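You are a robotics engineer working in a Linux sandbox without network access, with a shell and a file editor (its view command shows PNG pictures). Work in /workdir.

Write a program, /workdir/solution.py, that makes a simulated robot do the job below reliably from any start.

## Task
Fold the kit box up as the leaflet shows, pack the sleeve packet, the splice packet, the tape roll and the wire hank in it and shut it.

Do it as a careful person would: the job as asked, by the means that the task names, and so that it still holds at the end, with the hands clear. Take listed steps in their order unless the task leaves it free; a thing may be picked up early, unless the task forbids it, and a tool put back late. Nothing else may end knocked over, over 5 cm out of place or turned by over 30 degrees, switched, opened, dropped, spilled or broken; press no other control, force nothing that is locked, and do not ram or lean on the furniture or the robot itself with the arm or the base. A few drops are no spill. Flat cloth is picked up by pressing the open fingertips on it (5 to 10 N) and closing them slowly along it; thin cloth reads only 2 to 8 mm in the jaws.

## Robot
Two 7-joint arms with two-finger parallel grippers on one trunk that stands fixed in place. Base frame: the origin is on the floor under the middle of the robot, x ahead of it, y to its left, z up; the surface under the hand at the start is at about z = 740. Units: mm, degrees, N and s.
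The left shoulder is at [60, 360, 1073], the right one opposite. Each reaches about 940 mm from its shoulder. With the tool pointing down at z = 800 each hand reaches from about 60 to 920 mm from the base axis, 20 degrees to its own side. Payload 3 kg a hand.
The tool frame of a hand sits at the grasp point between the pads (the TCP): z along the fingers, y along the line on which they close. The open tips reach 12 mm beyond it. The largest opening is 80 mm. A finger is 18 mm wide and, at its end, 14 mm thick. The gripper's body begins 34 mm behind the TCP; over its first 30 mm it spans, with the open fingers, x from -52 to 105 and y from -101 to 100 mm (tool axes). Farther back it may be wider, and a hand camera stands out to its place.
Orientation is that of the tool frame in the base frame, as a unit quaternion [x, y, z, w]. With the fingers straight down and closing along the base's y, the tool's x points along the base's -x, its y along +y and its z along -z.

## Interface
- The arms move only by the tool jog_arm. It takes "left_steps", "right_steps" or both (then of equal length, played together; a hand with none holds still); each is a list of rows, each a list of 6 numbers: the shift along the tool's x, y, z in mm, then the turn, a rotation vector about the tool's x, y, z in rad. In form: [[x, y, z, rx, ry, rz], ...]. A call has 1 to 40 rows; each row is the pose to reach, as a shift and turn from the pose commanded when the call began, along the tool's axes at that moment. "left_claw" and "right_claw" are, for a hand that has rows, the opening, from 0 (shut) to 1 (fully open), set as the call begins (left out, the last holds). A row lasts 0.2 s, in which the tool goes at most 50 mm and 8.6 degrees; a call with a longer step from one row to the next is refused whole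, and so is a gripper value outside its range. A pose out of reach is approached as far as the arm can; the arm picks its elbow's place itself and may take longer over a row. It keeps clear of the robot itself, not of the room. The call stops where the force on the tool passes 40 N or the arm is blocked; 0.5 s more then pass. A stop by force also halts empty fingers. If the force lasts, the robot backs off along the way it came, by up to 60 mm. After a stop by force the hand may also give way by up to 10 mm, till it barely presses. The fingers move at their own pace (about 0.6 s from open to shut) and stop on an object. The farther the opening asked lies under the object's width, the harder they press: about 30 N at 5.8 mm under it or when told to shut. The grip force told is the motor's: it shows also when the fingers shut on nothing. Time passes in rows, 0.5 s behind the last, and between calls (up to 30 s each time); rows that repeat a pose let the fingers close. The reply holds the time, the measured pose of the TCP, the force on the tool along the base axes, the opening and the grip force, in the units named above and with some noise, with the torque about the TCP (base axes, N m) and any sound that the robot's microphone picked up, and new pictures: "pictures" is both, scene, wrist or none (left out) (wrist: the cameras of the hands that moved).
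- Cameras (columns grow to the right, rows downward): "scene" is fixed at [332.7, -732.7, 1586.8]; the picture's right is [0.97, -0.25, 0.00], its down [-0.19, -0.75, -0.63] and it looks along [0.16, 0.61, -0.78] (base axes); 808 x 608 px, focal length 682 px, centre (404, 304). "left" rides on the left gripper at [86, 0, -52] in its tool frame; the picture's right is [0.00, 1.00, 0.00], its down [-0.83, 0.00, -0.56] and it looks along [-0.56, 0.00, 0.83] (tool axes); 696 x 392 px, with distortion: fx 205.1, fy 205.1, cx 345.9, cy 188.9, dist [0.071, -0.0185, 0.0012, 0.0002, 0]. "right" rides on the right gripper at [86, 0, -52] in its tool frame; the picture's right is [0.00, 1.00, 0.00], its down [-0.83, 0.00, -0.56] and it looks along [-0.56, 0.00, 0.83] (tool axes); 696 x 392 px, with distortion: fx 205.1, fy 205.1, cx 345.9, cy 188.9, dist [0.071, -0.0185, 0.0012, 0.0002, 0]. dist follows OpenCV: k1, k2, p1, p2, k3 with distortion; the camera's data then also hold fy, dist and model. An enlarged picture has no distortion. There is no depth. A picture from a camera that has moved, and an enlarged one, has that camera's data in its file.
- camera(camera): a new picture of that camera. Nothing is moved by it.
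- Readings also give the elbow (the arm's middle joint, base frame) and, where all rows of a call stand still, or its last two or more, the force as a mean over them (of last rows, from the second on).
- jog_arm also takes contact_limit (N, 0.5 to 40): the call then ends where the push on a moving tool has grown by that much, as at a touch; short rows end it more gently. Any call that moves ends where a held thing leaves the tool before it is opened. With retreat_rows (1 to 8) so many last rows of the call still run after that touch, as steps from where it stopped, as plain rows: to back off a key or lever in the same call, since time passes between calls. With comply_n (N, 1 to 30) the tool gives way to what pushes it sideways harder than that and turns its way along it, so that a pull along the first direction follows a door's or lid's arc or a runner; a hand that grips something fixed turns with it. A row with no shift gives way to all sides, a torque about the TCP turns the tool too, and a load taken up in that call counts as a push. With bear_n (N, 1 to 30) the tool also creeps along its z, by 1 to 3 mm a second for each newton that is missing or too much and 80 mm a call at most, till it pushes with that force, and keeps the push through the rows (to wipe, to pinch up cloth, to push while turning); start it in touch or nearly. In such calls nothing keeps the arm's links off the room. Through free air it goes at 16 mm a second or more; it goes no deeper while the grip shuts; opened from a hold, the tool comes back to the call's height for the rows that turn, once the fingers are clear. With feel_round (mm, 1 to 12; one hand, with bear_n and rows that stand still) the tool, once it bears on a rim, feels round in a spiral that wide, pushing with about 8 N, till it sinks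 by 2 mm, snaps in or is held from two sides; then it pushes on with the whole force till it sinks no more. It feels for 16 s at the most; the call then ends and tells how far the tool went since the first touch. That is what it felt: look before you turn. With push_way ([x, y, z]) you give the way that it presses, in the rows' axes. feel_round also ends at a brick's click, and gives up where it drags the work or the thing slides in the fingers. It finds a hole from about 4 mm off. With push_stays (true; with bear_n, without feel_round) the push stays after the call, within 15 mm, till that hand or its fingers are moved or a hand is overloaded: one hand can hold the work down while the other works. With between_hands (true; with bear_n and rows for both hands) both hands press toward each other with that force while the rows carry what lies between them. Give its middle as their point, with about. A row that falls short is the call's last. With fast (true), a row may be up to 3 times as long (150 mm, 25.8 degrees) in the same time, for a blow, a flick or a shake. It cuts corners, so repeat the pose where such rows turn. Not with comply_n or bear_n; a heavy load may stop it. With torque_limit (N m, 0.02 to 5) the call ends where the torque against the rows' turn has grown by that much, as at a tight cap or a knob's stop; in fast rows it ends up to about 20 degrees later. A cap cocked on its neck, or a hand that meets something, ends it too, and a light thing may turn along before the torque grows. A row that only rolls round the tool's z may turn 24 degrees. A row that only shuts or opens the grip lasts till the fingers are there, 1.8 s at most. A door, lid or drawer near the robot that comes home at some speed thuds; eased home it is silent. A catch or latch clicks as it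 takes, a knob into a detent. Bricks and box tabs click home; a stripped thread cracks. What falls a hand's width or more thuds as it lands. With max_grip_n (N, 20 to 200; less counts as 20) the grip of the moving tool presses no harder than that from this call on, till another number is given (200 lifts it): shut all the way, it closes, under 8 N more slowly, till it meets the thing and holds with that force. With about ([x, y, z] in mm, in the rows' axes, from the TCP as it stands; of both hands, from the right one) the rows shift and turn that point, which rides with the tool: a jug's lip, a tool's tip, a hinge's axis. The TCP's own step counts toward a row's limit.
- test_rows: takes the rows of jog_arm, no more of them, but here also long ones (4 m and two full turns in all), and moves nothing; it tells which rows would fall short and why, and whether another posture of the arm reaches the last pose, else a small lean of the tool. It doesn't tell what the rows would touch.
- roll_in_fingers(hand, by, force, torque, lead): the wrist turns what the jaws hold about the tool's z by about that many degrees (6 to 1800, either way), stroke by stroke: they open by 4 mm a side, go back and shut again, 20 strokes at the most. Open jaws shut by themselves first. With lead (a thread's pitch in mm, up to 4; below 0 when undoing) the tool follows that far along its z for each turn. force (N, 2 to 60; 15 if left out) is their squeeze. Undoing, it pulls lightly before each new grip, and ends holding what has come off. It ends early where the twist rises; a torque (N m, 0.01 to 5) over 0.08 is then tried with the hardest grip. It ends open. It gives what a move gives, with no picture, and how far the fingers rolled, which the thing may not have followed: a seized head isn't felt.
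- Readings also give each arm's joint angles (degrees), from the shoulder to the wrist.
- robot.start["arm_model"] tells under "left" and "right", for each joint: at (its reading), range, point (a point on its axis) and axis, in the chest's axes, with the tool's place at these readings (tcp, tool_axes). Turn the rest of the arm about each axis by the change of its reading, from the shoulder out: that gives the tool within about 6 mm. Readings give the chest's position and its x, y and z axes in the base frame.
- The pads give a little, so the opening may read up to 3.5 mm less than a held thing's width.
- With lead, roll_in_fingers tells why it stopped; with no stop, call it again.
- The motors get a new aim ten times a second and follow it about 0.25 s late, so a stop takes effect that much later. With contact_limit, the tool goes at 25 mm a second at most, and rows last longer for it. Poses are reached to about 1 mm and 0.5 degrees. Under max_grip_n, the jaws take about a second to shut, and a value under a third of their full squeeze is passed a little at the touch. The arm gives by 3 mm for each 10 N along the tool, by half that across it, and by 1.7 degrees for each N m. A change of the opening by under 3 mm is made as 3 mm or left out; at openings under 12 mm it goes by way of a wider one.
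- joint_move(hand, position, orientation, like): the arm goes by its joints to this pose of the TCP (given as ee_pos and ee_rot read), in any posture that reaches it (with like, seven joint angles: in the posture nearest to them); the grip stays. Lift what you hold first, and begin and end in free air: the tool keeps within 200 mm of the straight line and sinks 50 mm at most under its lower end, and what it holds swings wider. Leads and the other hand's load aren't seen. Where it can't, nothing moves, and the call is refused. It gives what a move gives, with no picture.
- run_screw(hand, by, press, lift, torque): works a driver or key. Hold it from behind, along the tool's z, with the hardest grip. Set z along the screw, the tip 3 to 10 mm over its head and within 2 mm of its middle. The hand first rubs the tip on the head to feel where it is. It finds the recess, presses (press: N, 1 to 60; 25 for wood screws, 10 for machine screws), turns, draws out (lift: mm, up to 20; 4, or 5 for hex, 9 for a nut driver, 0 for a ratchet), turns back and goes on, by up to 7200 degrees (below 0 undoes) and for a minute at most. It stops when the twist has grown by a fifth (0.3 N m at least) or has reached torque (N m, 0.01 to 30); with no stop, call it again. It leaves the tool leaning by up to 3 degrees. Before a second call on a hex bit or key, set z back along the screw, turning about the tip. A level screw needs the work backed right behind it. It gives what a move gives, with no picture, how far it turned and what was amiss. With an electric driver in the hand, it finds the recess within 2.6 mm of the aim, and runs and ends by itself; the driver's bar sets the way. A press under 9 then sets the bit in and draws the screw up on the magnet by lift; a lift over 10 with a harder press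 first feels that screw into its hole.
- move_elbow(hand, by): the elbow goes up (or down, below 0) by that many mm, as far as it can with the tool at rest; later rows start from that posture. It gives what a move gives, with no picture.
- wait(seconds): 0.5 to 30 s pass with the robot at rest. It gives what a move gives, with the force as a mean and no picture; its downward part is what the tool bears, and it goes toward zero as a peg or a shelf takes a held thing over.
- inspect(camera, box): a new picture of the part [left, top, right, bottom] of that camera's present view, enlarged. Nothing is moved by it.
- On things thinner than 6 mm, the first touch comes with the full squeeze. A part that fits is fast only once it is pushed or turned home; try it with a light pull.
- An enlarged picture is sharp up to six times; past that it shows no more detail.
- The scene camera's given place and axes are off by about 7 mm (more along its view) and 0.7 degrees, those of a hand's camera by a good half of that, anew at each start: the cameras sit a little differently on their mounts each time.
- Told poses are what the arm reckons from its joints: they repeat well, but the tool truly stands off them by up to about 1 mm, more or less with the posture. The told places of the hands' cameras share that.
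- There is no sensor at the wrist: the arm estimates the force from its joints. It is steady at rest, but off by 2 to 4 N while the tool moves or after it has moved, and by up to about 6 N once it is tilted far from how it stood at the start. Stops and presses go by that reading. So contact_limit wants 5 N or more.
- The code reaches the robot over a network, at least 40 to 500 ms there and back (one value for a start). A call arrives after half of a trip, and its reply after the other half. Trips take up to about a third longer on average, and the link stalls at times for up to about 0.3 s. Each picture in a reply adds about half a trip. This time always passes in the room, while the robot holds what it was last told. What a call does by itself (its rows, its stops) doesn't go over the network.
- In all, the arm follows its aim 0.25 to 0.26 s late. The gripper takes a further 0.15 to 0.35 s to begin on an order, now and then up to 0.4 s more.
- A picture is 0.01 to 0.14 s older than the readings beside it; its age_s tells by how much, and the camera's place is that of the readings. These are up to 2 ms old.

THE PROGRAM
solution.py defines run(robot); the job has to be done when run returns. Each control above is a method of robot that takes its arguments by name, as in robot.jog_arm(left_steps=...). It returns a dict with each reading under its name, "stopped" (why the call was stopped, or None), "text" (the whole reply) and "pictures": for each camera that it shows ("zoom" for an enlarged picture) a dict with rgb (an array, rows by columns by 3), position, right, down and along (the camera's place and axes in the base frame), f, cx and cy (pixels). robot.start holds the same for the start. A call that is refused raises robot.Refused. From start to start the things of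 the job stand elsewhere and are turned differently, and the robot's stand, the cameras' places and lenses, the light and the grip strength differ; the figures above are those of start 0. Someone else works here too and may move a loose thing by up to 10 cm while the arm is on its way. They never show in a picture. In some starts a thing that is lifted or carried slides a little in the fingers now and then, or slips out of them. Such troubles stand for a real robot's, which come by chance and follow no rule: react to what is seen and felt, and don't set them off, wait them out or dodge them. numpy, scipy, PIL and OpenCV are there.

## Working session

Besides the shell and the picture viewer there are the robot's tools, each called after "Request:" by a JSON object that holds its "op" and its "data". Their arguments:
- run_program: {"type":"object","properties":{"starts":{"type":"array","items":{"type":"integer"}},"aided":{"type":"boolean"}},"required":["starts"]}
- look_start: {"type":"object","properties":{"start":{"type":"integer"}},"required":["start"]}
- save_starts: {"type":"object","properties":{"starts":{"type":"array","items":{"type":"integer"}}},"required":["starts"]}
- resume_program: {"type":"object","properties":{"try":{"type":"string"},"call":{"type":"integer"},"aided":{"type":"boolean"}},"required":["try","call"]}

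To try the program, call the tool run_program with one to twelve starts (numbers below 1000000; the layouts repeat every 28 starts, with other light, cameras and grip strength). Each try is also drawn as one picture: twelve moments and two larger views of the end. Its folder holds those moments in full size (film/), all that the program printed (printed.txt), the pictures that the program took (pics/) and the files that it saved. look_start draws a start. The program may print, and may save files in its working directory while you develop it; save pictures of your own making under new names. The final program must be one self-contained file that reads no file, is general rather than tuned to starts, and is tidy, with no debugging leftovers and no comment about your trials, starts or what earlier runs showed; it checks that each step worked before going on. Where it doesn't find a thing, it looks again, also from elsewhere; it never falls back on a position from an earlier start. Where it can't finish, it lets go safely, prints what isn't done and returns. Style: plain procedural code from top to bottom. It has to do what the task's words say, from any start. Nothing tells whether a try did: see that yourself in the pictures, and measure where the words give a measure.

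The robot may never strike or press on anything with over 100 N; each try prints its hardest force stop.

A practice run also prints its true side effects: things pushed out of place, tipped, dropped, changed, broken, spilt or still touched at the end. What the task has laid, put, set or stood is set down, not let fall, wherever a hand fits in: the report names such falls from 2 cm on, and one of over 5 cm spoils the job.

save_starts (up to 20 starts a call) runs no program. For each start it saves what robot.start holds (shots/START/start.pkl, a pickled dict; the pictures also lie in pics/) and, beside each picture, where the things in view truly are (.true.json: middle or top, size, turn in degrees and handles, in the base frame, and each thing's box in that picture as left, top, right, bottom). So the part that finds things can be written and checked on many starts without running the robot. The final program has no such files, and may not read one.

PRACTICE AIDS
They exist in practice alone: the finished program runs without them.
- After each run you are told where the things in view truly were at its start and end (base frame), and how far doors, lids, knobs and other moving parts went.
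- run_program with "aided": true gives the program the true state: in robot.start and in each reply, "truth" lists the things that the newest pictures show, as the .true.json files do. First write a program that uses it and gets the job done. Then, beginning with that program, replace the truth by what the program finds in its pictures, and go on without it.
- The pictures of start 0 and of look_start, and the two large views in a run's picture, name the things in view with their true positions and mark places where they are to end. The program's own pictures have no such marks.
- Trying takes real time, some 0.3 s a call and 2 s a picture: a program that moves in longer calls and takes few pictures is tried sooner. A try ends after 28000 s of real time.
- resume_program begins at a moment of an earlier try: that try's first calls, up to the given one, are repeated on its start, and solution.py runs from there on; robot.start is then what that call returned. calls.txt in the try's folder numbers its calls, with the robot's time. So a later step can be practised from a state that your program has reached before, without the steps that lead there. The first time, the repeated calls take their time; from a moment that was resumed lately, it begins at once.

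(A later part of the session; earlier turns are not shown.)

```bash
cd /workdir && cat src/10_see.py src/20_look.py
```

```text
# ---------------------------------------------------------------- pictures

def view_of(side, picture):
    """A hand camera's picture without distortion, sorted into colours."""
    lens = np.array([[picture['f'], 0, picture['cx']], [0, picture.get('fy', picture['f']), picture['cy']], [0, 0, 1.0]])
    view = dict(side=side, picture=picture, lens=lens, position=np.array(picture['position'], float),
                axes=np.array([picture['right'], picture['down'], picture['along']], float).T)
    rgb = cv2.undistort(picture['rgb'].astype(np.float32), lens, np.array(picture.get('dist', np.zeros(5)), float))
    red, green, blue = cv2.split(cv2.GaussianBlur(rgb, (0, 0), 0.7) + 8)
    cast = state['cast'][side]
    a, b = np.log(red / green) - cast[0], np.log(blue / green) - cast[1]
    # Bright card drives the red channel to its limit; what is cut off there is told by the blue.
    a = np.where(red > 252, np.maximum(a, np.clip(-0.7 * b, 0, 0.2)), a)
    from_edge = on_table(view, np.argwhere(green)[:, ::-1], 0)[:, 0].reshape(green.shape) - state['edge']
    white = (abs(a) < 0.1) & (abs(b) < 0.12) & (a - b < 0.15) & (green > 85) | (green > 240) & (blue > 240)
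    table = (a < -0.07) & (b < 0.03) & (green > 9) & (green < 255) | white & (abs(from_edge) < 18)
    _, labels, stats, _ = cv2.connectedComponentsWithStats(table.astype(np.uint8))
    return dict(view, hue=np.dstack([a, b]), warm=rgb[..., 0] * np.exp(-cast[0]) - rgb[..., 1], light=green, vivid=-a - b,
                from_edge=from_edge, white=white, table=table, bare=table & (stats[labels, cv2.CC_STAT_AREA] > 2000),
                card=(a > 0.05) & (b < -0.07) & (a + b > -0.4) & (a + b < 0.2) & (red > 35) & ~white,
                red=(a > 0.3) & (a + b > 0.25) & (red > 45),
                yellow=(a > -0.08) & (a + b < -0.5) & (red > 45),
                blue=(b > 0.2) & (b - a > 0.5) & (blue > 40))


def balance(view):
    """Learn a camera's colour cast from the card, which is the warmest large thing before the robot."""
    pixels, _ = project(view, np.array([[(x, y, TABLE) for x in range(380, 760, 10) for y in range(-350, 350, 10)]]))
    hues = sample(view['hue'], pixels)[sample(view['light'], pixels) > 20]
    warmth = hues @ [1, -1]
    a, b = np.median(hues[warmth >= np.percentile(warmth, 80)], 0)
    blue = (b + 0.24) / 2
    state['cast'][view['side']] += [a + 0.7 * (b - blue), blue]


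def snapshot(hand):
    side = side_of(hand)
    return view_of(side, state['robot'].camera(camera=side)['pictures'][side])


def camera_of(view):
    """The camera's place and axes, corrected for how it sits on its mount."""
    mount = state['model'][view['side']]
    return view['position'] + view['axes'] @ mount[:3], view['axes'] @ cv2.Rodrigues(np.radians(mount[3:6]))[0]


def project(view, points):
    """Pixels of points of the base frame, and which of them lie before the camera."""
    position, axes = camera_of(view)
    local = (points - position) @ axes
    return (local / np.maximum(local[..., 2:], 15) @ view['lens'].T)[..., :2], local[..., 2] > 15


def on_table(view, pixels, height):
    position, axes = camera_of(view)
    rays = np.c_[pixels, np.ones(len(pixels))] @ np.linalg.inv(view['lens']).T @ axes.T
    return position + rays * (TABLE + height - position[2]) / np.minimum(rays[:, 2:], -0.01)


def sample(image, pixels):
    return cv2.remap(image.astype(np.float32), pixels.astype(np.float32), None, cv2.INTER_LINEAR)


def grown(mask, size):
    return cv2.dilate(mask.astype(np.uint8), np.ones((size, size))) > 0


# ---------------------------------------------------------------- the box as a model

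def both_sides(*corners):
    return list(corners) + [(-x, y) for x, y in reversed(corners)]


def panel(parent, hinge, axis, sense, corners):
    """A convex piece of the flat blank, with points and directions along its rim."""
    corners = np.c_[corners, np.zeros(len(corners))]
    rim, ways = [], []
    for start, end in zip(corners, np.roll(corners, -1, 0)):
        length = np.linalg.norm(end - start)
        count = int(length // 7)
        rim += [start + (end - start) * (i + 0.5) / count for i in range(count)]
        ways += [(end - start) / length] * count
    return dict(parent=parent, hinge=np.array([*hinge, 1.5]), axis=axis, sense=sense,
                corners=corners, rim=np.array(rim), ways=np.array(ways))


def blank_panels():
    panels = {
        'floor': panel(None, (0, 0), 'x', 0, both_sides((91.5, -96.6), (91.5, 96.6))),
        'front wall': panel('floor', (0, -96.6), 'x', -1, both_sides((93, -149.6), (93, -96.6))),
        'wall top': panel('front wall', (0, -149.6), 'x', -1, both_sides((90, -156.3), (90, -149.6))),
        'inner wall': panel('wall top', (0, -156.3), 'x', -1, both_sides((86.5, -208.5), (89.4, -156.3))),
        'back wall': panel('floor', (0, 96.6), 'x', 1, both_sides((91.5, 96.6), (91.5, 149.5))),
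        'lid': panel('back wall', (0, 149.5), 'x', 1, both_sides((87, 149.5), (87, 332.6))),
        'flap': panel('lid', (0, 332.6), 'x', 1, both_sides((82, 332.6), (70, 377)))}
    for s in (NEAR, FAR):
        outward = np.array([s, 1])
        wing = [(87, 156), (104, 162), (117, 177), (127, 195), (132, 207), (132, 307.5), (87, 326)]
        panels['wing', s] = panel('lid', (s * 87, 0), 'y', -s, outward * wing)
        panels['tab', s] = panel('inner wall', (0, 0), 'x', 0, outward * [(31, -208), (33, -211.5), (67, -211.5), (69, -208)])
        panels['side', s] = panel('floor', (s * 91.5, 0), 'y', -s, outward * [(91.5, -93.2), (145, -93.2), (145, 93.2), (91.5, 93.2)])
        for e in END.values():
            ear = np.array([s, e]) * [(94.5, 93.2), (143.2, 93.2), (143.2, 134), (128, 153.2), (94.5, 153.2)]
            panels['ear', s, e] = panel(('side', s), (0, e * 93.2), 'x', e, ear)
    return panels


PANELS = blank_panels()


def fold(name):
    return state['model'][name][0]


def expect(folds):
    state['model'].update({name: np.array(degrees, float, ndmin=1) for name, degrees in folds.items()})


def panel_frames():
    """For each panel, the shift and turn that take it from the flat blank into the base frame."""
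    frames = {None: box_frame()}
    for name, part in PANELS.items():
        shift, turn = frames[part['parent']]
        bend = rot(part['axis'], part['sense'] * fold(name))
        frames[name] = shift + turn @ (part['hinge'] - bend @ part['hinge']), turn @ bend
    return frames


def shadow(view, frames):
    """The pixels that the model covers."""
    covered = np.zeros(view['warm'].shape, np.uint8)
    for name, part in PANELS.items():
        shift, turn = frames[name]
        points = np.r_[part['corners'], part['rim']]
        pixels, ahead = project(view, np.r_[points, points + [0, 0, 3]] @ turn.T + shift)
        if ahead.any():
            cv2.fillConvexPoly(covered, cv2.convexHull(np.round(pixels[ahead] * 8).astype(np.int32)), 1, shift=3)
    return covered


def overlap(views):
    """How many pixels under the model show card, and how many show the bare table."""
    frames = panel_frames()
    masks = [shadow(view, frames) > 0 for view in views]
    return [sum(np.count_nonzero(view[colour] & mask) for view, mask in zip(views, masks)) for colour in ('card', 'bare')]


def match_outline(view, reach):
    """Points of the model's outline, each with the pixel close by at which card gives way to table."""
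    frames = panel_frames()
    covered = shadow(view, frames)
    found = []
    for index, (name, part) in enumerate(PANELS.items()):
        shift, turn = frames[name]
        rim = part['rim']
        middle = np.broadcast_to(part['corners'].mean(0), rim.shape)
        (under, over, further, inside), ahead = project(view, np.array([rim, rim + [0, 0, 3], rim + part['ways'], middle]) @ turn.T + shift)
        normal = (further - under)[:, ::-1] * [1, -1]
        normal *= np.sign((normal * (under - inside)).sum(1, keepdims=True)) / (np.linalg.norm(normal, axis=1, keepdims=True) + 1e-9)
        upper = (normal * (over - under)).sum(1, keepdims=True) > 0
        found.append(np.c_[np.full(len(rim), index), rim + upper * [0, 0, 3], np.where(upper, over, under), normal][ahead.all(0)])
    found = np.vstack(found + [np.zeros(8)])
    found = found[sample(covered, found[:, None, 4:6] + np.array([[2.0], [4.0]]) * found[:, None, 6:]).max(1) < 0.5]
    if not len(found):
        return found
    offsets = np.arange(-reach - 2.5, reach + 2.6, 0.5)
    lines = found[:, None, 4:6] + offsets[:, None] * found[:, None, 6:]
    warm = sample(view['warm'], lines)
    step = (sample(view['card'], lines)[:, :-10] > 0.5) * (sample(view['table'], lines)[:, 10:] > 0.5) * (warm[:, 3:-7] - warm[:, 7:-3])
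    best = step.argmax(1)
    ramp = np.take_along_axis(warm, best[:, None] + np.arange(11), 1)
    share = (ramp - ramp[:, -1:]) / np.maximum(ramp[:, :1] - ramp[:, -1:], 1)
    found[:, 4:6] += (offsets[best] + 0.5 * share.sum(1) - 0.25)[:, None] * found[:, 6:]
    return found[step.max(1) > 4]


def fit_box(views, free, reaches=(12, 6, 3, 3)):
    """Fit the free parts of the model (each with its likely error) to the outline in the views.

    Gives the number of outline points that agree with the result."""
    model = state['model']
    start = np.concatenate([model[name] for name in free])
    spread = np.concatenate([np.broadcast_to(free[name], model[name].shape) for name in free]).astype(float)
    cuts = np.cumsum([len(model[name]) for name in free])[:-1]

    def misfit(change, matches):
        model.update(zip(free, np.split(start + change * spread, cuts)))
        frames = panel_frames()
        shifts, turns = (np.array([frames[name][i] for name in PANELS]) for i in (0, 1))
        errors = [0.5 * change]
        for view, found in zip(views, matches):
            part = found[:, 0].astype(int)
            pixels = project(view, np.einsum('nij,nj->ni', turns[part], found[:, 1:4]) + shifts[part])[0]
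            errors.append(((pixels - found[:, 4:6]) * found[:, 6:]).sum(1) + model[view['side']][6])
        return np.concatenate(errors)

    change = np.zeros(len(start))
    for reach in reaches:
        matches = [match_outline(view, reach) for view in views]
        change = least_squares(misfit, change, args=(matches,), bounds=(-3, 3), loss='cauchy', f_scale=reach / 4, max_nfev=12).x
        errors = misfit(change, matches)[len(start):]
    return int((abs(errors) < 1).sum())


def contrast(views, name):
    """How much darker an upright panel is just inside its rim than just outside."""
    part = PANELS[name]
    shift, turn = panel_frames()[name]
    inward = (part['corners'].mean(0) - part['rim']) / 10
    points = (np.array([part['rim'] - inward, part['rim'] + inward]) + [0, 0, 1.5]) @ turn.T + shift
    return sum(np.subtract(*np.log1p(sample(view['light'], project(view, points)[0]))).clip(-0.5, 0.5).sum() for view in views)


def scan(choices, score):
    """Of all combinations of the given values, keep the one for which the model scores best."""
    combinations = [dict(zip(choices, values)) for values in itertools.product(*choices.values())]
    scores = []
    for combination in combinations:
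        expect(combination)
        scores.append(score())
    expect(combinations[int(np.argmax(scores))])


# ---------------------------------------------------------------- the table from above

CELL = 5.0
PLAN = np.stack(np.meshgrid(np.arange(100, 1150, CELL), np.arange(-850, 850, CELL), indexing='ij'), -1)


def from_above(views, colour):
    """For each spot of the table, the share of the views that show this colour there."""
    points = np.dstack([PLAN, np.full(PLAN.shape[:2], TABLE)])
    votes, voters = 0, 0.02
    for view in views:
        pixels, ahead = project(view, points)
        rays = view['position'] - points
        weight = ahead * (rays[..., 2] / np.linalg.norm(rays, axis=2)) ** 2
        votes += weight * sample(view[colour], pixels)
        voters += weight * sample(view['table'] | view['card'] | view['white'] | view['blue'], pixels)
    return (votes / voters).astype(np.float32)


def stencil(polygons, turn, size):
    image = np.zeros((2 * size + 1, 2 * size + 1), np.float32)
    for corners in polygons:
        cells = (np.array(corners)[:, :2] @ turn[:2, :2].T / CELL + size)[:, ::-1]
        cv2.fillConvexPoly(image, np.round(cells * 8).astype(np.int32), 1, shift=3)
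    return image


def best_spot(evidence, pattern):
    scores = cv2.filter2D(evidence, -1, pattern, borderType=cv2.BORDER_CONSTANT) / abs(pattern).sum()
    cell = np.unravel_index(scores.argmax(), scores.shape)
    return float(scores[cell]), *PLAN[cell]


def find_blank(views):
    """Search the whole table for the flat blank."""
    evidence = from_above(views, 'card') - from_above(views, 'table')
    spots = []
    for yaw in range(-90, 270, 4):
        shape = stencil([part['corners'] for part in PANELS.values()], rot('z', yaw), 84)
        spots.append((*best_spot(evidence, 2 * shape - cv2.dilate(shape, np.ones((9, 9)))), yaw))
    score, x, y, yaw = max(spots)
    state['mirror'] = 1 if yaw < 90 else -1
    state['model']['place'] = np.array([x, y, wrap(yaw, 180)])
    return score > 0.5 and fit_box(views, {'place': (20, 20, 5)}, (12, 8, 8)) > 30


def find_leaflet(views):
    """The middle and the turn of the line on which the leaflet stands."""
    evidence = from_above(views, 'white') - from_above(views, 'table') - from_above(views, 'card')
    evidence[(PLAN[..., 0] < state['edge'] + 100) | (PLAN[..., 0] > state['edge'] + 620)] = -1
    spots = []
    for yaw in range(-40, 41):
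        sheet = stencil([[(3, -207), (18, -207), (18, 207), (3, 207)]], rot('z', yaw), 56)
        around = stencil([[(-18, -245), (18, -245), (18, 245), (-18, 245)]], rot('z', yaw), 56)
        spots.append((*best_spot(evidence, 2 * sheet - around), yaw))
    score, *state['leaflet'] = max(spots)
    return score > 0.37


def find_edge(views):
    """Where the bright strip on the table's near edge lies, and where it ends."""
    white = from_above(views, 'white')
    ridge = (white - np.maximum(np.roll(white, 5, 0), np.roll(white, -5, 0))) * (PLAN[..., 0] < state['model']['place'][0] - 40)
    scores = ridge[:, abs(PLAN[0, :, 1]) < 500].mean(1)
    best = scores.argmax()
    if scores[best] < 0.12:
        return False
    ys = PLAN[0, ridge[max(best - 2, 0):best + 3].max(0) > 0.1, 1]
    ys = max((ys[(ys >= y) & (ys <= y + TABLE_LENGTH)] for y in ys), key=len)
    state.update(edge=PLAN[best, 0, 0], ends=(ys.min(), ys.max()))
    return True


def find_bin(views):
    """For each spot of the table, how far off the nearest blue thing other than the splice packet is."""
    blue = from_above(views, 'blue') > 0.3
    packet = state['things'].get('splice packet')
    if packet is not None:
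        blue &= np.linalg.norm(PLAN - packet[:2], axis=2) > 75
    blue = cv2.morphologyEx(blue.astype(np.uint8), cv2.MORPH_OPEN, np.ones((19, 19) if packet is None else (9, 9)))
    state['bin'] = np.minimum(cv2.distanceTransform(1 - blue, cv2.DIST_L2, 5), 200) * CELL
< truncated lines 307-529 >
...ength'] / 2 + 5) & (abs(y) < THINGS[other]['width'] / 2 + 5) & (z < 26)
    return not hits.any()


def can_reach(side, pose):
    out = pose[0] - 210 * pose[1][:, 2] - [60, 360 * OUTWARD[side], 1073]
    flat = out - pose[1][:, 2] * (out @ pose[1][:, 2])
    twist = OUTWARD[side] * (yaw_of(pose[1]) - np.degrees(np.arctan2(out[1], out[0])))
    return 215 < np.linalg.norm(out - 88 * flat / np.linalg.norm(flat)) < 703 and -185 < twist < 105


def backed_off(pose, by):
    return pose[0] - by * pose[1][:, 2], pose[1]


def grasp_at(name, place, half, skew, nod, roll, shift, narrower):
    """The pose and the opening for one way to take a thing."""
    thing = THINGS[name]
    opening = min(80, (thing['width'] + 18 * abs(cos_sin(skew)[1])) / cos_sin(skew)[0] + 34 - narrower)
    height = max(9, 2 + (opening / 2 + FINGER) * abs(cos_sin(roll)[1]) + 9 * abs(cos_sin(nod)[1]))
    turn = rot('z', place[2] + half + skew) @ rot('y', nod) @ rot('x', roll) @ DOWN
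    point = rot('z', place[2]) @ [shift, 0, 0] + [place[0], place[1], TABLE + ground(place) + height]
    return (point - turn @ TIP, turn), opening


def has_room(side, pose, opening, name):
    """Whether the arm reaches a pose beside a thing, and the hand touches nothing else on its way there."""
    if not can_reach(side, pose):
        return False
    points = np.vstack([hand_points(opening) @ pose[1].T + backed_off(pose, by)[0] for by in (0, 75)])
    return points[:, 2].min() > TABLE + 1 and is_free(points, name)


def awkwardness(way):
    return np.abs(way[1:]) @ [1, 0.8, 2, 0.5, 0.3]


def choose_grasp(name, side, place, most=70):
    """The plainest way to take a thing for which there is room."""
    thing = THINGS[name]
    is_round = thing['length'] == thing['width']
    ways = [(half, skew, nod, roll, shift, narrower)
            for half in (np.arange(0, 360, 20) - place[2] if is_round else (0, 180))
            for skew in ((0,) if is_round else (0, -12, 12, -25, 25, -38, 38))
            for nod in (0, -10, 10, -20, 20, -30, 30) for roll in (0, -10, 10)
            for shift in ((0, -25, 25) if thing['colour'] == 'yellow' else (0,)) for narrower in (0, 14)]
    for way in sorted(ways, key=lambda way: awkwardness(way) + abs(wrap(place[2] + way[0])) / 30):
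        if awkwardness(way) <= most and has_room(side, *grasp_at(name, place, *way), name):
            return way
    return None


def footprint(name, place, margin=0):
    """Points all over the patch of table that a thing covers at a place, and that far around it."""
    long, wide = (THINGS[name][size] / 2 + margin for size in ('length', 'width'))
    points = [(x, y, 10) for x in np.linspace(-long, long, 7) for y in np.linspace(-wide, wide, 5)]
    return points @ rot('z', place[2]).T + [place[0], place[1], TABLE]


def may_lie(name, place, margin):
    x, y, _ = footprint(name, place, 25).T
    return x.min() > state['edge'] and state['ends'][0] < y.min() and y.max() < state['ends'][1] and is_free(footprint(name, place, margin), name)


def travel(side, pose, height, **options):
    """Go to a pose at this height, passing in front of the leaflet."""
    lane = state['leaflet'][0] - 210 * abs(cos_sin(state['leaflet'][2])[1]) - 90
    stops = [(np.array([min(p[0], lane), p[1], TABLE + height + 12]), turn) for p, turn in (aim(side), pose)]
    beside = pose[0][1] - state['leaflet'][1], aim(side)[0][1] - state['leaflet'][1]
    if min(beside) > 340 or max(beside) < -340:
        stops = [(np.array([p[0], p[1], TABLE + height + 12]), turn) for p, turn in (aim(side), pose)]
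    halfway = (stops[0][0] + stops[1][0]) / 2, rot('z', np.mean([yaw_of(turn) for _, turn in stops])) @ DOWN
    move({side: [stops[0], halfway, stops[1], pose, pose]}, **options)


def stand_by(side):
    travel(side, posed(420, 400 * OUTWARD[side], 250), 250, jaws={side: 80})
    spread_elbow(side)


def choose_drag(name, side, place):
    """Where the shut fingers start and end to slide a thing that there is no room to take to where there is."""
    drags = []
    for bearing in range(0, 360, 30):
        spot = place + 70 * rot('z', bearing)[:, 0]
        way = may_lie(name, spot, 10) and may_lie(name, (place + spot) / 2, 0) and choose_grasp(name, side, spot)
        for yaw, nod, roll in itertools.product(range(-90, 91, 15), (0, -12, -25), (0, -15, 15)) if way else ():
            turn = rot('y', nod) @ rot('x', roll) @ rot('z', yaw) @ DOWN
            poses = [([x, y, TABLE + 18] - turn @ TIP, turn) for x, y, _ in (place, spot)]
            if all(has_room(side, pose, 0, name) for pose in poses):
                drags.append((2 * awkwardness(way) - nod + abs(roll) + abs(yaw) / 10, poses))
    if not drags:
        raise RuntimeError(f'there is no room to take the {name}')
    return min(drags, key=lambda drag: drag[0])[1]


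def drag_clear(name, side, start, end):
    move({side: [backed_off(start, 20)] * 3}, mm=10, jaws={side: 0})
    move({side: [start]}, mm=2, contact_limit=6)
    height = aim(side)[0][2] - start[0][2]
    if height < 14:
        move({side: [raised(start, height - 2)] * 2 + [raised(end, height - 2)]}, mm=18)
        state['things'][name] += 0.9 * (end[0] - start[0])
    move({side: [backed_off(aim(side), 75)]}, mm=15)


def take(name, side, pose, opening):
    move({side: [backed_off(pose, 28)]}, mm=15, jaws={side: opening})
    if not move({side: [pose]}, mm=5, contact_limit=10):
        move({side: still(side, 1)}, jaws={side: 0}, max_grip_n=20)
        if holds(side, name):
            state['load'] = side
            lift(side, by=30, mm=10)
            return True
    move({side: still(side) + [backed_off(pose, 75)]}, mm=20, jaws={side: opening})
    return False


def look_closely(name, side, over):
    """A highlight may hide a thing from one spot, so others close by are tried as well."""
    others = [(over[0] + (x, y, 25), over[1]) for x, y in ((-60, 60), (-60, -60), (60, 60), (60, -60), (0, 70), (0, -70))]
    for pose in [over] + [pose for pose in others if has_room(side, pose, 80, name)][:3]:
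        move({side: [pose] * 2}, jaws={side: 80})
        if find_thing([snapshot(side)], name):
            move({side: [over] * 2})
            sync(side)
            return True
    return False


def pick(name):
    """Take a thing up after a close look. Gives the hand, and whether it holds the thing squarely."""
    misses = 0
    for _ in range(12):
        if name not in state['things']:
            if misses > 2:
                break
            find_thing(overview(misses), name)
            misses += 1
            continue
        place = state['things'][name]
        side = 'left' if place[1] > state['model']['place'][1] else 'right'
        way = choose_grasp(name, side, place)
        plan = grasp_at(name, place, *way) if way else choose_drag(name, side, place)
        over = backed_off(plan[0], 75)
        if np.linalg.norm(row(aim(side), over) * [1, 1, 1, 80, 80, 80]) > 60:
            travel(side, over, 130, jaws={side: 80})
        if not look_closely(name, side, over):
            del state['things'][name]
            continue
        seen = state['things'][name]
        seen[2] = place[2] + wrap(seen[2] - place[2], 180) * (THINGS[name]['length'] != THINGS[name]['width'])
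        if np.abs(seen - place).max() > (16 if way and has_room(side, *grasp_at(name, seen, *way), name) else 6):
            continue
        if not way:
            drag_clear(name, side, *plan)
        elif take(name, side, *grasp_at(name, seen, *way)):
            return side, not any(way[2:4])
    raise RuntimeError(f'the {name} was not found or not gripped')


def holds(side, name):
    return -9 < reading(side, 'gripper_width') - THINGS[name]['width'] < 5


def set_down(side, name, pose):
    """Lower a held thing until it stands."""
    if not holds(side, name):
        state['load'] = None
        raise RuntimeError(f'the {name} has slipped out of the jaws')
    move({side: [raised(pose, -1)]}, mm=5, contact_limit=7)
    if aim(side)[0][2] > pose[0][2] + 24:
        raise RuntimeError(f'the {name} met something on its way down')


def release(side):
    move({side: still(side, 3) + [raised(aim(side), 70)]}, mm=14, jaws={side: min(80, reading(side, 'gripper_width') + 8)})
    state['load'] = None


def in_the_way(points, target):
    """Whether any of the points lies where the blank passes or the fingers work."""
    start = state['model']['place']
    for share in np.linspace(0, 1, 9):
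        x, y, _ = (local(points, start + share * (target - start)) * [1, state['mirror'], 1]).T
        if ((abs(x) < 145) & (y > -160) & (y < 330) | (abs(x) < 90) & (y > -248) & (y < 413)).any():
            return True
    return bool(((abs(x) < 185) & (abs(y) < 110) | (abs(x) < 155) & (y > -235) & (y < 400) | (abs(x) < 40) & (y > -325) & (y < 500)).any())


def put_aside(side, name, target):
    """Set the held thing down at the nearest free spot that is easy to reach."""
    spots = [np.array([x, OUTWARD[side] * y, 0.0]) for x in range(340, 830, 15) for y in range(200, 640, 15)]
    for spot in sorted(spots, key=lambda spot: np.linalg.norm(spot[:2] - aim(side)[0][:2])):
        clear = may_lie(name, spot, 30) and not in_the_way(footprint(name, spot, 14), target)
        if clear and all(choose_grasp(name, side, spot + [off, off * OUTWARD[side], 0], 0) for off in (-7, 7)):
            pose = posed(spot[0], spot[1], 9)
            travel(side, raised(pose, 30), 85 if fold('front wall') > 45 else 45, mm=30)
            set_down(side, name, pose)
            release(side)
            state['things'][name] = spot
            return
    raise RuntimeError(f'there is no free spot for the {name}')


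# ---------------------------------------------------------------- trying again and letting go

def free_hand(side):
    """Set down what the hand carries, open it, draw it back and unwind its wrist."""
    if state['load'] == side and reading(side, 'gripper_width') > 8:
        state['load'] = None
        move({side: [raised(aim(side), TABLE + 20 - aim(side)[0][2])]}, mm=5, contact_limit=7)
    place, turn = backed_off(aim(side), np.clip(TABLE + 150 - aim(side)[0][2], 30, 110))
    roll, outward = reading(side, 'joint angles')[6], OUTWARD[side]
    unwound = place + [0, 30 * outward, 0], turn @ rot('z', (roll - np.clip(roll, -150, 60)) * outward)
    move({side: still(side, 4) + [(place, turn), unwound]}, mm=15, jaws={side: min(80, reading(side, 'gripper_width') + 20)})


def let_go():
    """Free the working hand and then the one that holds the box; one that is hemmed in has another turn."""
    wait(0.5)
    waiting = sorted(SIDES, key=lambda side: reading(side, 'wrist_force')[2])
    for side in waiting * 3:
        if side in waiting:
            with contextlib.suppress(RuntimeError, state['robot'].Refused):
                free_hand(side)
                waiting.remove(side)
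    state['load'] = None
    sync(*SIDES)


def attempt(action, *arguments):
    """Do an action; if it goes wrong, free the hands so that the next look can tell what is left to do."""
    try:
        action(*arguments)
        return True
    except (RuntimeError, state['robot'].Refused):
        let_go()
        return False


def fold_until(name, least, action):
    """Repeat an action on a panel until a look shows that it stays folded at least this far."""
    for again in range(5):
        if fold(name) >= least - again:
            return
        if again < 4:
            if name[0] != 'wing':
                keep_in_place()
            done = attempt(action, *name[1:], again)
            views = look({name: range(120, -1, -5)})
            if name[0] == 'ear' and fold(name) > 22:
                # From here on an ear stands before other card, and only its shading tells how far it has turned.
                scan({name: range(least if done and again else 25, 106)}, lambda: contrast(views, name))
    raise RuntimeError(f'one {name[0]} does not stay folded')


# ---------------------------------------------------------------- laying the blank out

def work_place():
    """Where the blank lies square, on the table and with room for the hands before the leaflet."""
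    y = -80 * state['mirror']
    lx, ly, turn = state['leaflet']
    foot = min(lx - np.tan(np.radians(turn)) * np.clip(y + dy * state['mirror'] - ly, -210, 210) for dy in (-90, 110))
    nearest, farthest = state['edge'] + 140, foot - 195
    return np.array([min(max(530, nearest + 15), max(farthest - 15, (nearest + farthest) / 2)), y, 0.0])


def shift_thing(name, target):
    side, _ = pick(name)
    put_aside(side, name, target)
    stand_by(side)


def carry_blank(target):
    """Clamp the blank lightly by its two ends between the hands and slide it to the target."""
    def ends(*steps):
        return {hand: [at((0, y + END[hand] * gap, z), across(hand)) for gap, z in steps] for hand, y in ((FRONT, -220.5), (BACK, 386))}

    move(ends((-40, 200), (14, 50)), jaws={FRONT: 80, BACK: 80})
    move(ends((14, 7), (14, 7)), mm=20)
    sync(FRONT, BACK)
    move(ends((11, 0.8)), mm=1.5)
    zero = force(BACK)[1] - force(FRONT)[1]
    for gap in (-1.5, -3, -4.5):
        move(ends((gap, 0.8)), mm=3)
        if force(BACK)[1] - force(FRONT)[1] - zero > 7:
            break
    move(ends((gap, 4)), mm=2)
    start, paths = state['model']['place'], {FRONT: [], BACK: []}
    for share in np.linspace(0.1, 1, 10):
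        expect({'place': start + share * (target - start)})
        for hand, poses in ends((gap, 4)).items():
            paths[hand] += poses
    move(paths, mm=10, deg=3)
    move(ends((12, 4), (14, 50)), mm=8)


def lies_off(tolerance):
    return (abs(state['model']['place'] - work_place()) > tolerance).any()


def make_room():
    """Shift one thing that is in the way, or else bring the blank to its place. Tells whether either was needed."""
    target = work_place()
    for name, place in state['things'].items():
        if in_the_way(footprint(name, place), target):
            attempt(shift_thing, name, target)
            return True
    if lies_off((8, 20, 2.5)):
        attempt(carry_blank, target)
        return True
    return False


def look_around():
    x, y, _ = work_place()
    move({side: [posed(x - 60, y + 80 * state['mirror'] + 230 * OUTWARD[side], 300)] * 2 for side in SIDES}, jaws=dict.fromkeys(SIDES, 80))
    views = [snapshot(side) for side in SIDES]
    for name in THINGS:
        find_thing(views, name)
    return views


def keep_in_place():
    """Bring the half folded blank back if it has been moved."""
    for _ in range(5):
        if lies_off((20, 45, 7)):
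            look_around()
            make_room()
            spread_elbows()
            look()


def lay_out():
    survey()
    for _ in range(12):
        if not make_room() and attempt(calibrate):
            return
        if not find_blank(look_around()):
            survey()
    raise RuntimeError('the blank could not be laid square and clear')
```

```bash
cd /workdir && cat src/40_lid.py src/50_pack.py src/60_shut.py src/90_run.py
```

```text
# ---------------------------------------------------------------- the back wall, the wings and the flap

def lid_point(back, lid, radius, out=0):
    """A point that far from the lid's crease and that far outside its middle plane."""
    return np.array([0, 96.6, 1.5]) + rot('x', back) @ [0, 53, 0] + rot('x', back + lid) @ [0, radius, -out]


def flap_point(back, lid, flap, radius, out=0):
    return lid_point(back, lid, 183.1) + rot('x', back + lid + flap) @ [0, radius, -out]


def lid_slope():
    return fold('back wall') + fold('lid')


def tipped(point, turn, degrees):
    """A pose on the tray when that is tipped up about its front edge."""
    edge = np.array([0, -98.1, 0])
    return at(edge + rot('x', degrees) @ (point - edge), rot('x', degrees) @ turn)


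def front_grip(tip=0):
    return tipped(np.array([0, -93.3, 34]), DOWN, tip)


def flap_grip(back, flap, radius=20, lid=0, tip=0):
    return tipped(flap_point(back, lid, flap, radius), along(90 - back - lid - flap), tip)


def move_tray(place):
    """Carry the tray by its front wall, a little off the table."""
    start, path = state['model']['place'], []
    lift(FRONT, by=TABLE + 46.5 - aim(FRONT)[0][2], mm=1.5)
    for share in np.linspace(0.25, 1, 4):
        expect({'place': start + share * (place - start)})
        path.append(raised(front_grip(), 0.5))
    move({FRONT: path}, mm=6, deg=2.5)
    lift(FRONT, by=-4.5, mm=1.5)


def release_tray():
    """Let go of the front wall and press its tabs home again, since the pinch draws them up a little."""
    move({FRONT: still(FRONT, 4) + [at((0, -93, 16), DOWN)]}, mm=6, jaws={FRONT: 30})
    press_wall_top(-93, DOWN, TIP, 20)
    wait(3)
    move({FRONT: [at((0, -93, z), DOWN) for z in (10, 20, 100)]}, mm=15)


def raise_back():
    """Tip the tray so that the flap can be pinched in the air, and stand the back wall up by it."""
    move({BACK: [at((0, 380, 270), along(20)), flap_grip(-5, 0, 100, tip=30)]}, jaws={BACK: 76})
    move({FRONT: [front_grip(tip) for tip in (0, 10, 20, 30)]}, deg=2.5)
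    move({BACK: [flap_grip(-5, 0, tip=30)]}, mm=20)
    move({BACK: still(BACK, 1)}, jaws={BACK: 0}, max_grip_n=200)
    if reading(BACK, 'gripper_width') < 1:
        move({BACK: [flap_grip(-5, 0, 100, tip=30)]})
        move({FRONT: [front_grip(tip) for tip in (20, 10, 0)]}, deg=2.5)
        raise RuntimeError('the flap was missed')
    shares = np.arange(1, 9) / 8
    move({BACK: [flap_grip(95 * share - 5, 0, 20 + share, tip=30 - 30 * share) for share in shares],
          FRONT: [raised(front_grip(30 - 30 * share), -4 * share) for share in shares]}, mm=15)
    wait(5)
    move({BACK: [flap_grip(back, 0, 21) for back in range(80, 35, -10)]}, mm=15)
    move({BACK: still(BACK, 4) + [flap_grip(40, 0, 85)]}, mm=20, jaws={BACK: 70})


def look_at_lid():
    wings = {('wing', s): [fold(('wing', s))] for s in (NEAR, FAR)}
    look({'back wall': range(0, 61, 5), 'lid': [0], 'flap': [0], **wings}, spots={BACK: (280, 270)})


def twist_wing(s):
    """Pinch a wing of the raised lid and turn it in past square."""
    back, lid = fold('back wall'), fold('lid')
    frame = rot('x', back + lid - 90)

    def pose(degrees):
        turn = frame @ rot('z', -s * degrees)
        return at(lid_point(back, lid, 148) + [s * 87, 0, 0] + turn @ [28 if s == FAR else -36, 0, 0],
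                  turn @ rot('y', 35 if s == FAR else -10) @ DOWN)

    clear = at(lid_point(back, lid, 267) + [s * 110, 0, 0], frame @ DOWN)
    move({BACK: [clear, backed_off(pose(0), 55)]}, jaws={BACK: 70})
    move({BACK: [pose(0)]}, mm=20)
    pinch(BACK, 0.8, 6)
    move({BACK: [pose(degrees) for degrees in np.linspace(0, 102, 8)]})
    wait(3)
    move({BACK: [pose(degrees) for degrees in (85, 70, 58)]})
    move({BACK: still(BACK, 4) + [backed_off(pose(58), 55), clear]}, mm=20, jaws={BACK: 30})
    expect({('wing', s): 57})


def fold_flap():
    """Pinch the flap and lay the lid down by it, so that the flap turns in past square."""
    back, lid = fold('back wall'), fold('lid')
    move({BACK: [flap_grip(back, 0, 100, lid)]}, jaws={BACK: 70})
    move({BACK: [flap_grip(back, 0, 20, lid)]}, mm=20)
    pinch(BACK, 0.8, 6)
    move({BACK: [flap_grip(back + share * (1 - back), 100 * share, 20, lid - share * lid) for share in np.linspace(0, 1, 8)]}, mm=12)
    release_tray()
    hold_lid_down()
    move({BACK: [flap_grip(1, flap) for flap in (85, 70, 58)]})
    move({BACK: still(BACK, 4) + [flap_grip(1, 58, 80)]}, mm=15, jaws={BACK: 30})
    expect({'flap': 58})
    leave_lid()


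def hold_lid_down():
    move({FRONT: [at((0, y, z), across(FRONT, 12)) for y, z in ((60, 130), (168, 100))]}, jaws={FRONT: 80})
    hold_down(FRONT, 0, 168, 24, lean=12)


def leave_lid():
    move({FRONT: [at((0, y, z), across(FRONT, 12)) for y, z in ((168, 10), (160, 30))]}, mm=8)
    move({FRONT: [at((0, 120, 110), across(FRONT, 12))]})


def crease_wings_and_flap():
    if reading(FRONT, 'gripper_width') > 14:
        grip_tray()
    square = work_place()
    square[0] = np.clip(square[0], min(480, square[0] + 45), max(550, state['edge'] + 105))
    move_tray(square)
    if lid_slope() < 18:
        raise_back()
    look_at_lid()
    for s in (FAR, NEAR):
        if fold(('wing', s)) < 35:
            # The wrist rolls less far one way, so the tray is turned to meet it.
            turned = s == NEAR
            if turned:
                move_tray(square + [30, 0, -20 * state['mirror']])
            twist_wing(s)
            if turned:
                move_tray(square)
            look_at_lid()
    fold_flap()


def bend_wing(s, again):
    """Bend a wing far past upright and hold it there."""
    def pose(degrees, lean):
        c, n = cos_sin(degrees)
        return at((s * (87 + 36 * c + 1.5 * n), 285, 1.5 + 36 * n - 1.5 * c), rot('y', lean * s) @ across(BACK), pad(BACK, s))

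    turn = rot('y', 10 * s) @ across(BACK)
    move({BACK: [at((s * 130, 300, 85), turn, pad(BACK, s))]})
    hold_lid_down()
    move({BACK: [at((s * 130, 285, z), turn, pad(BACK, s)) for z in (75, 26)]}, mm=25)
    move({BACK: [pose(*step) for step in ((50, 10), (65, 10), (80, 10), (95, 12), (110, 15), (125, 18), (140, 18), (156 + 3 * again, 18))]}, mm=5)
    wait(5 + 3 * again)
    move({BACK: [pose(*step) for step in ((135, 18), (110, 15), (85, 10), (65, 10))] + [at((s * 110, 285, 75), turn, pad(BACK, s))]}, mm=10)
    move({BACK: [at((0, 330, 150), across(BACK))]})
    leave_lid()


def look_from_above(*scans):
    """The lid's crease is either still straight or has taken a fold."""
    creased = [{'back wall': [degrees], 'lid': range(32, 93, 5), 'flap': (58, 86)} for degrees in (32, 50, 69, 88)]
    look(*scans, spots=HIGH, either=[{'back wall': range(0, 61, 4), 'lid': [0], 'flap': [58]}] + creased)


def shape_lid():
    creases = [('wing', FAR), ('wing', NEAR), 'flap']
    for _ in range(4):
        attempt(crease_wings_and_flap)
        look_from_above({'front wall': (90, 52)}, *({name: range(0, 91, 10)} for name in creases))
        if fold('front wall') < 70:
            lock_front()
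        elif min(map(fold, creases)) > 35 and lid_slope() < 18:
            break
    else:
        raise RuntimeError('the wings and the flap do not stay folded')
    expect({'front wall': 90})
    spread_elbows()
    for s in (FAR, NEAR):
        fold_until(('wing', s), 86, bend_wing)


# ---------------------------------------------------------------- packing

def in_tray(name):
    if name not in state['things']:
        return False
    x, y, _ = state['things'][name]
    return bool(abs(local(np.array([x, y, TABLE]), state['model']['place'])).max() < 85)


def pack_thing(name):
    side, square = pick(name)
    if square:
        pose = at((*THINGS[name]['spot'], 12.5), DOWN)
        travel(side, raised(pose, 62), 80, mm=30)
        set_down(side, name, pose)
        release(side)
        state['things'][name] = np.r_[pose[0][:2], state['model']['place'][2]]
    else:
        put_aside(side, name, state['model']['place'])
    stand_by(side)


def pack():
    for _ in range(12):
        todo = [name for name in THINGS if not in_tray(name)]
        if not todo:
            return
        for side in SIDES:
            stand_by(side)
        if not attempt(pack_thing, todo[0]):
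            state['things'].pop(todo[0], None)
            for side in SIDES:
                stand_by(side)
        views = look()
        for name in THINGS:
            find_thing(views, name)
    raise RuntimeError('the ' + ' and the '.join(todo) + ' could not be packed')


# ---------------------------------------------------------------- shutting the lid

def hold_tray():
    if lid_slope() < 110:
        # Jaws that all but shut on the front wall put the tray exactly where it is taken to be.
        straddle_front()
        move({FRONT: still(FRONT, 4)}, jaws={FRONT: 12})
        move({FRONT: still(FRONT, 3) + [raised(front_grip(), 70)]}, mm=15, jaws={FRONT: 40})
    hold_down(FRONT, 0, -87, 14, lean=40, jaws=50, top=56)


def leave_tray():
    move({FRONT: [at((0, -90, 72), across(FRONT, 40))]}, mm=10)
    move({FRONT: [at((0, -250, 85), across(FRONT, 28))]})
    sync(FRONT)


def prop_lid():
    """Raise the lid by its flap, so that the back wall's crease holds it off the table again."""
    slope = lid_slope() if lid_slope() > 5 else 1
    move({BACK: [at((0, 380, 130 + 4 * slope), DOWN), flap_grip(slope + 1, 58, 75)]}, jaws={BACK: 38 + 2 * slope})
    hold_tray()
    move({BACK: [flap_grip(slope, 58, 24)]}, mm=15)
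    pinch(BACK, 0.8, 6)
    move({BACK: [flap_grip(back, 58 - back / 6.5, 24 + back / 60) for back in np.linspace(slope, 84, 8)]}, mm=15)
    wait(5 + slope / 2)
    move({BACK: [flap_grip(back, 70 - back / 3.5, 25) for back in range(77, 30, -11)]}, mm=15)
    move({BACK: still(BACK, 4) + [flap_grip(33, 60, 90)]}, mm=15, jaws={BACK: 50})
    leave_tray()


def crease_lid():
    """Push the lid over with one finger behind its end, so that its crease takes a fold and it stays up."""
    def pose(back, lid, off=0, radius=160):
        slope = back + lid
        return at(lid_point(back, lid, radius, 1.5 + off), along(np.interp(slope, (23, 65, 135, 175), (82, 40, 40, 0))), leading(70))

    lid = fold('lid')
    back = max(fold('back wall'), 19.5 - lid)
    start = pose(back, lid, 8)
    move({BACK: [at((0, 420, 280), along(30)), backed_off(start, 80)]}, jaws={BACK: 70})
    hold_tray()
    move({BACK: [start]}, mm=15)
    move({BACK: [pose(degrees, lid) for degrees in np.linspace(back, 90, 7)] + [pose(91, max(lid, degrees)) for degrees in (10, 20, 30, 38)]}, mm=12, deg=5)
    leave_tray()
    move({BACK: [pose(90, degrees) for degrees in (48, 58, 68, 78)]}, mm=10)
    wait(5)
    move({BACK: [pose(*step) for step in ((88, 68), (82, 60), (74, 54), (65, 49), (56, 44), (48, 40), (40, 36))]}, mm=12)
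    move({BACK: [pose(36, 32, 15), backed_off(pose(36, 32, 15), 70)]}, mm=15)


def tuck():
    """Hold back wall and lid in the open jaws of one hand, push the flap in with the other and press the lid home."""
    def fork(back, lid, lean):
        # Starting low on the lid keeps the rear finger under the back wall's top edge, on which it would catch.
        radius = np.interp(lid, (42, 70), (65, 71))
        outer = FINGER * (lean < 180 - back - lid)
        return at(lid_point(back, lid, radius + outer, 1.5), along(lean), trailing(80 + 2 * outer))

    def nudge(point):
        return at(point, across(FRONT, 28), (-9, 0, 12))

    move({BACK: [at((0, 320, 280), along(40)), at((0, 230, 118), along(50), trailing(80 + 2 * FINGER))]}, jaws={BACK: 80})
    hold_tray()
    move({BACK: [fork(*step) for step in ((40, 37, 50), (55, 38, 50), (70, 39, 50), (82, 40, 50), (90, 42, 50))]}, mm=10)
    leave_tray()
    move({BACK: [fork(*step) for step in ((90, 52, 42), (90, 63, 34), (90, 74, 27))]}, mm=5, deg=3)
    if force(BACK)[2] > 18:
        raise RuntimeError('the lid is caught on its way down')
    move({FRONT: [nudge(flap_point(90, 74, 45, 34, 1.5))]}, mm=15)
    move({FRONT: [nudge(flap_point(90, 74, flap, 34, 1.5)) for flap in (70, 88, 103)]}, mm=3)
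    move({BACK: [fork(90, 78, 24)], FRONT: [nudge(flap_point(90, 78, 101, 32, 1.5))]}, mm=2)
    move({FRONT: [nudge((0, -100, 66)), nudge((0, -200, 100))]}, mm=10)
    move({BACK: [fork(90, 84, 18), fork(90, 92, 12)]}, mm=2, deg=2)
    wait(3)
    move({BACK: [at(where(BACK) + [0, by, by], along(12)) for by in (8, 60)]}, mm=10)


def press_lid():
    hold_down(FRONT, 0, -60, 10, jaws=50, top=55)
    ease_off(FRONT)


def shut_lid():
    spread_elbows()
    for _ in range(10):
        slope = lid_slope()
        attempt(prop_lid if slope < 18 else crease_lid if slope < 68 else tuck if slope < 165 else press_lid)
        look_from_above()
        if lid_slope() > 155:
            look({'back wall': [88], 'lid': range(92, 60, -2)}, {'flap': range(90, 19, -10)})
            if lid_slope() > 176 and fold('flap') > 70:
                return
    raise RuntimeError('the lid does not stay shut')


def run(robot):
    state.update(robot=robot, reply=robot.start, aim={}, mirror=1, things={}, load=None, clicks=0, edge=0,
                 cast={side: np.zeros(2) for side in SIDES},
                 model={'place': np.zeros(3), 'left': np.zeros(7), 'right': np.zeros(7)})
    expect(dict.fromkeys(PANELS, 0))
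    sync(*SIDES)
    steps = [(lay_out, 'laying the blank out'), (raise_sides, 'raising the side walls'), (turn_ears_in, 'turning the ears in'),
             (lock_front, 'locking the front wall'), (shape_lid, 'folding the back wall, the wings and the flap'),
             (pack, 'packing the things'), (shut_lid, 'shutting the lid')]
    for index, (step, _) in enumerate(steps):
        try:
            step()
        except (RuntimeError, robot.Refused) as trouble:
            print(f"Stopped, as {trouble}. Not done: {', '.join(what for _, what in steps[index:])}.")
            let_go()
            return
    print('The kit box is folded, packed and shut.')
```

```bash
cd /workdir && cat tools/tr.sh; cat tools/sm.py; for r in 194 193 169; do echo == $r; grep -n "STOP" runs/076_start$r/log.txt | cut -c1-220 | head; done; python tools/sm.py 076_start194 | head -60
```

```text
#!/bin/bash
awk -v a=$2 -v b=$3 '$1>=a&&$1<=b' /workdir/runs/$1*/trace.txt | sed 's/  */ /g' | case "$4" in f) sed 's/|b.*//';; b) sed 's/|f[^|]*//';; *) cat;; esac
"""sm.py RUN: one-paragraph summary of each try's log"""
import sys,glob,re
for d in sorted(glob.glob('/workdir/runs/%s*'%sys.argv[1])):
    o=[]
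    for l in open(d+'/log.txt'):
        w=l.split(); c,n=w[0],w[2]; rest=' '.join(w[3:]); m=re.search(r'd\[(\S+) (\S+) (\S+)\]',rest)
        big=m and (max(abs(float(m[1])),abs(float(m[2])))>(3 if n=='look' else 7) or abs(float(m[3]))>(1 if n=='look' else 3))
        if m and not big: rest=rest.replace(m[0],'').strip()
        if n=='FAIL': o.append('\n  !!%s %s\n  '%(c,rest.replace('RuntimeError','')[:210]))
        elif n in('STOP','SHORT','SOUND'):
            if 'changed by' not in rest: o.append('<%s %s %s>'%(c,n,rest[:60]))
        elif n=='look':
            if big or float(re.search(r'([\d.]+)%',rest)[1])>2.5: o.append('(%s look %s)'%(c,rest))
        elif n=='survey': o.append(rest)
        elif n=='calibrate': o.append('cal '+rest[:rest.index(']')+1])
        elif n in('lay_out','raise_sides','turn_ears_in','lock_front','shape_lid','pack','shut_lid'): o.append('#%s'%c+(' DONE t'+w[1] if n=='shut_lid' else ''))
        elif n in('pick','put_aside','carry_blank','pack_thing'): o.append(n[:4]+' '+''.join(x[:3] for x in w[3:] if x in('tape','splice','sleeve','wire'))+(m[0] if big else ''))
        elif n not in('find_thing','choose_grasp','let_go'): o.append(''.join(x[0] for x in n.split('_'))+':'+re.sub(r'\b(Lw|Rw|B|L|Fl)=-?[012]\b ?','',re.sub(r'^(-?\d ?)+','',rest)).strip())
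    print(d[14:],'; '.join(o))
== 194
50:277  547   STOP row 5 (right hand): passed its limit at 47 N (the r
54:295  587   STOP row 5 (right hand): passed its limit at 45 N (the r
61:345  695   STOP row 6 (right hand): the held thing left the tool; t
62:347  699   STOP row 6 (right hand): the held thing left the tool; t
64:355  716   STOP row 2 (right hand): the held thing left the tool; t
86:487 1015   STOP row 13 (left hand): changed by as much as was asked
96:507 1059   STOP row 13 (right hand): changed by as much as was aske
122:567 1186   STOP row 1 (right hand): passed its limit at 40 N (the r
== 193
63:307  628   STOP row 5 (right hand): passed its limit at 45 N (the r
67:325  670   STOP row 5 (right hand): passed its limit at 45 N (the r
74:377  782   STOP row 4 (right hand): the held thing left the tool; t
75:384  800   STOP row 5 (right hand): the held thing left the tool; t
120:569 1210   STOP row 13 (right hand): changed by as much as was aske
== 169
11: 16   25   STOP row 7 (left hand): changed by as much as was asked;
48:263  486   STOP row 6 (left hand): passed its limit at 42 N (the re
52:289  541   STOP row 6 (left hand): the held thing left the tool; th
54:293  546   STOP row 2 (left hand): the held thing left the tool; th
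076_start194 [486 -27 12] edge 350.0 ends [-560 665] leaf [720 -55 8]; pick sle; put_ sle; carr ; cal [502.6, -80.4, -0.2]; #42; l:Ls=7 Rs=1; l:Ls=12 Rs=7; ls:Ls=46; ls:Rs=46; bs:Rs=82; bs:Ls=84; #162; te:Rf=87; te:Lf=89; te:Rb=87; te:Lb=89 F=-1; #227; lf:F=20 T=1 I=1; 
  !!259 roll_front ('the inner wall is caught on the ears') Ls=86 Lf=104 Rf=105 F=90 T=68 I=25  |f [0.8 -76.8 55.2] F[-8 1 36] w43.8 |b [0.9 174.8 5.1] F[-4 3 22] w79.8
  ; <277 STOP row 5 (right hand): passed its limit at 47 N (the r>; 
  !!277 roll_front ('a move was stopped: stopped in row 5 (right hand): the force on the tool passed its limit at 47 N (the readings are from after Ls=84 Rf=89 F=86 T=50 I=18  |f [0.4 -81.3 36.8] F[2 0 0] w40.6 |b [0.8
  ; <295 STOP row 5 (right hand): passed its limit at 45 N (the r>; 
  !!295 roll_front ('a move was stopped: stopped in row 5 (right hand): the force on the tool passed its limit at 45 N (the readings are from after Rs=82 Rf=89 F=85 T=49 I=19  |f [0.9 -80.9 36.9] F[0 -2 5] w40.6 |b [1.
  ; rf:Ls=85 Rs=85 Lf=88 F=76 T=66 I=37; <345 STOP row 6 (right hand): the held thing left the tool; t>; <347 STOP row 6 (right hand): the held thing left the tool; t>; rf:Lf=90 Rf=89 F=89 T=49 I=101; <355 STOP row 2 (right hand): the held thing left the tool; t>; <367 SOUND heard: click, click>; st:F=90 T=80 I=99; gt:w9.4 I=101; #377; rb:T=77 I=103; tw:Rw=57; tw:T=76 I=104 Lw=57; ff:T=78 I=101 Fl=59; bw:Rw=90; bw:Lw=90; #474; pick tap; pack tap; pick spl; pack spl; pick sle; pack sle; pick wir; pack wir; #553; <567 STOP row 1 (right hand): passed its limit at 40 N (the r>; pl:B=23; cl:B=50 L=45; t:Rb=90 B=88 L=94 Fl=86; #623 DONE t1335
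```

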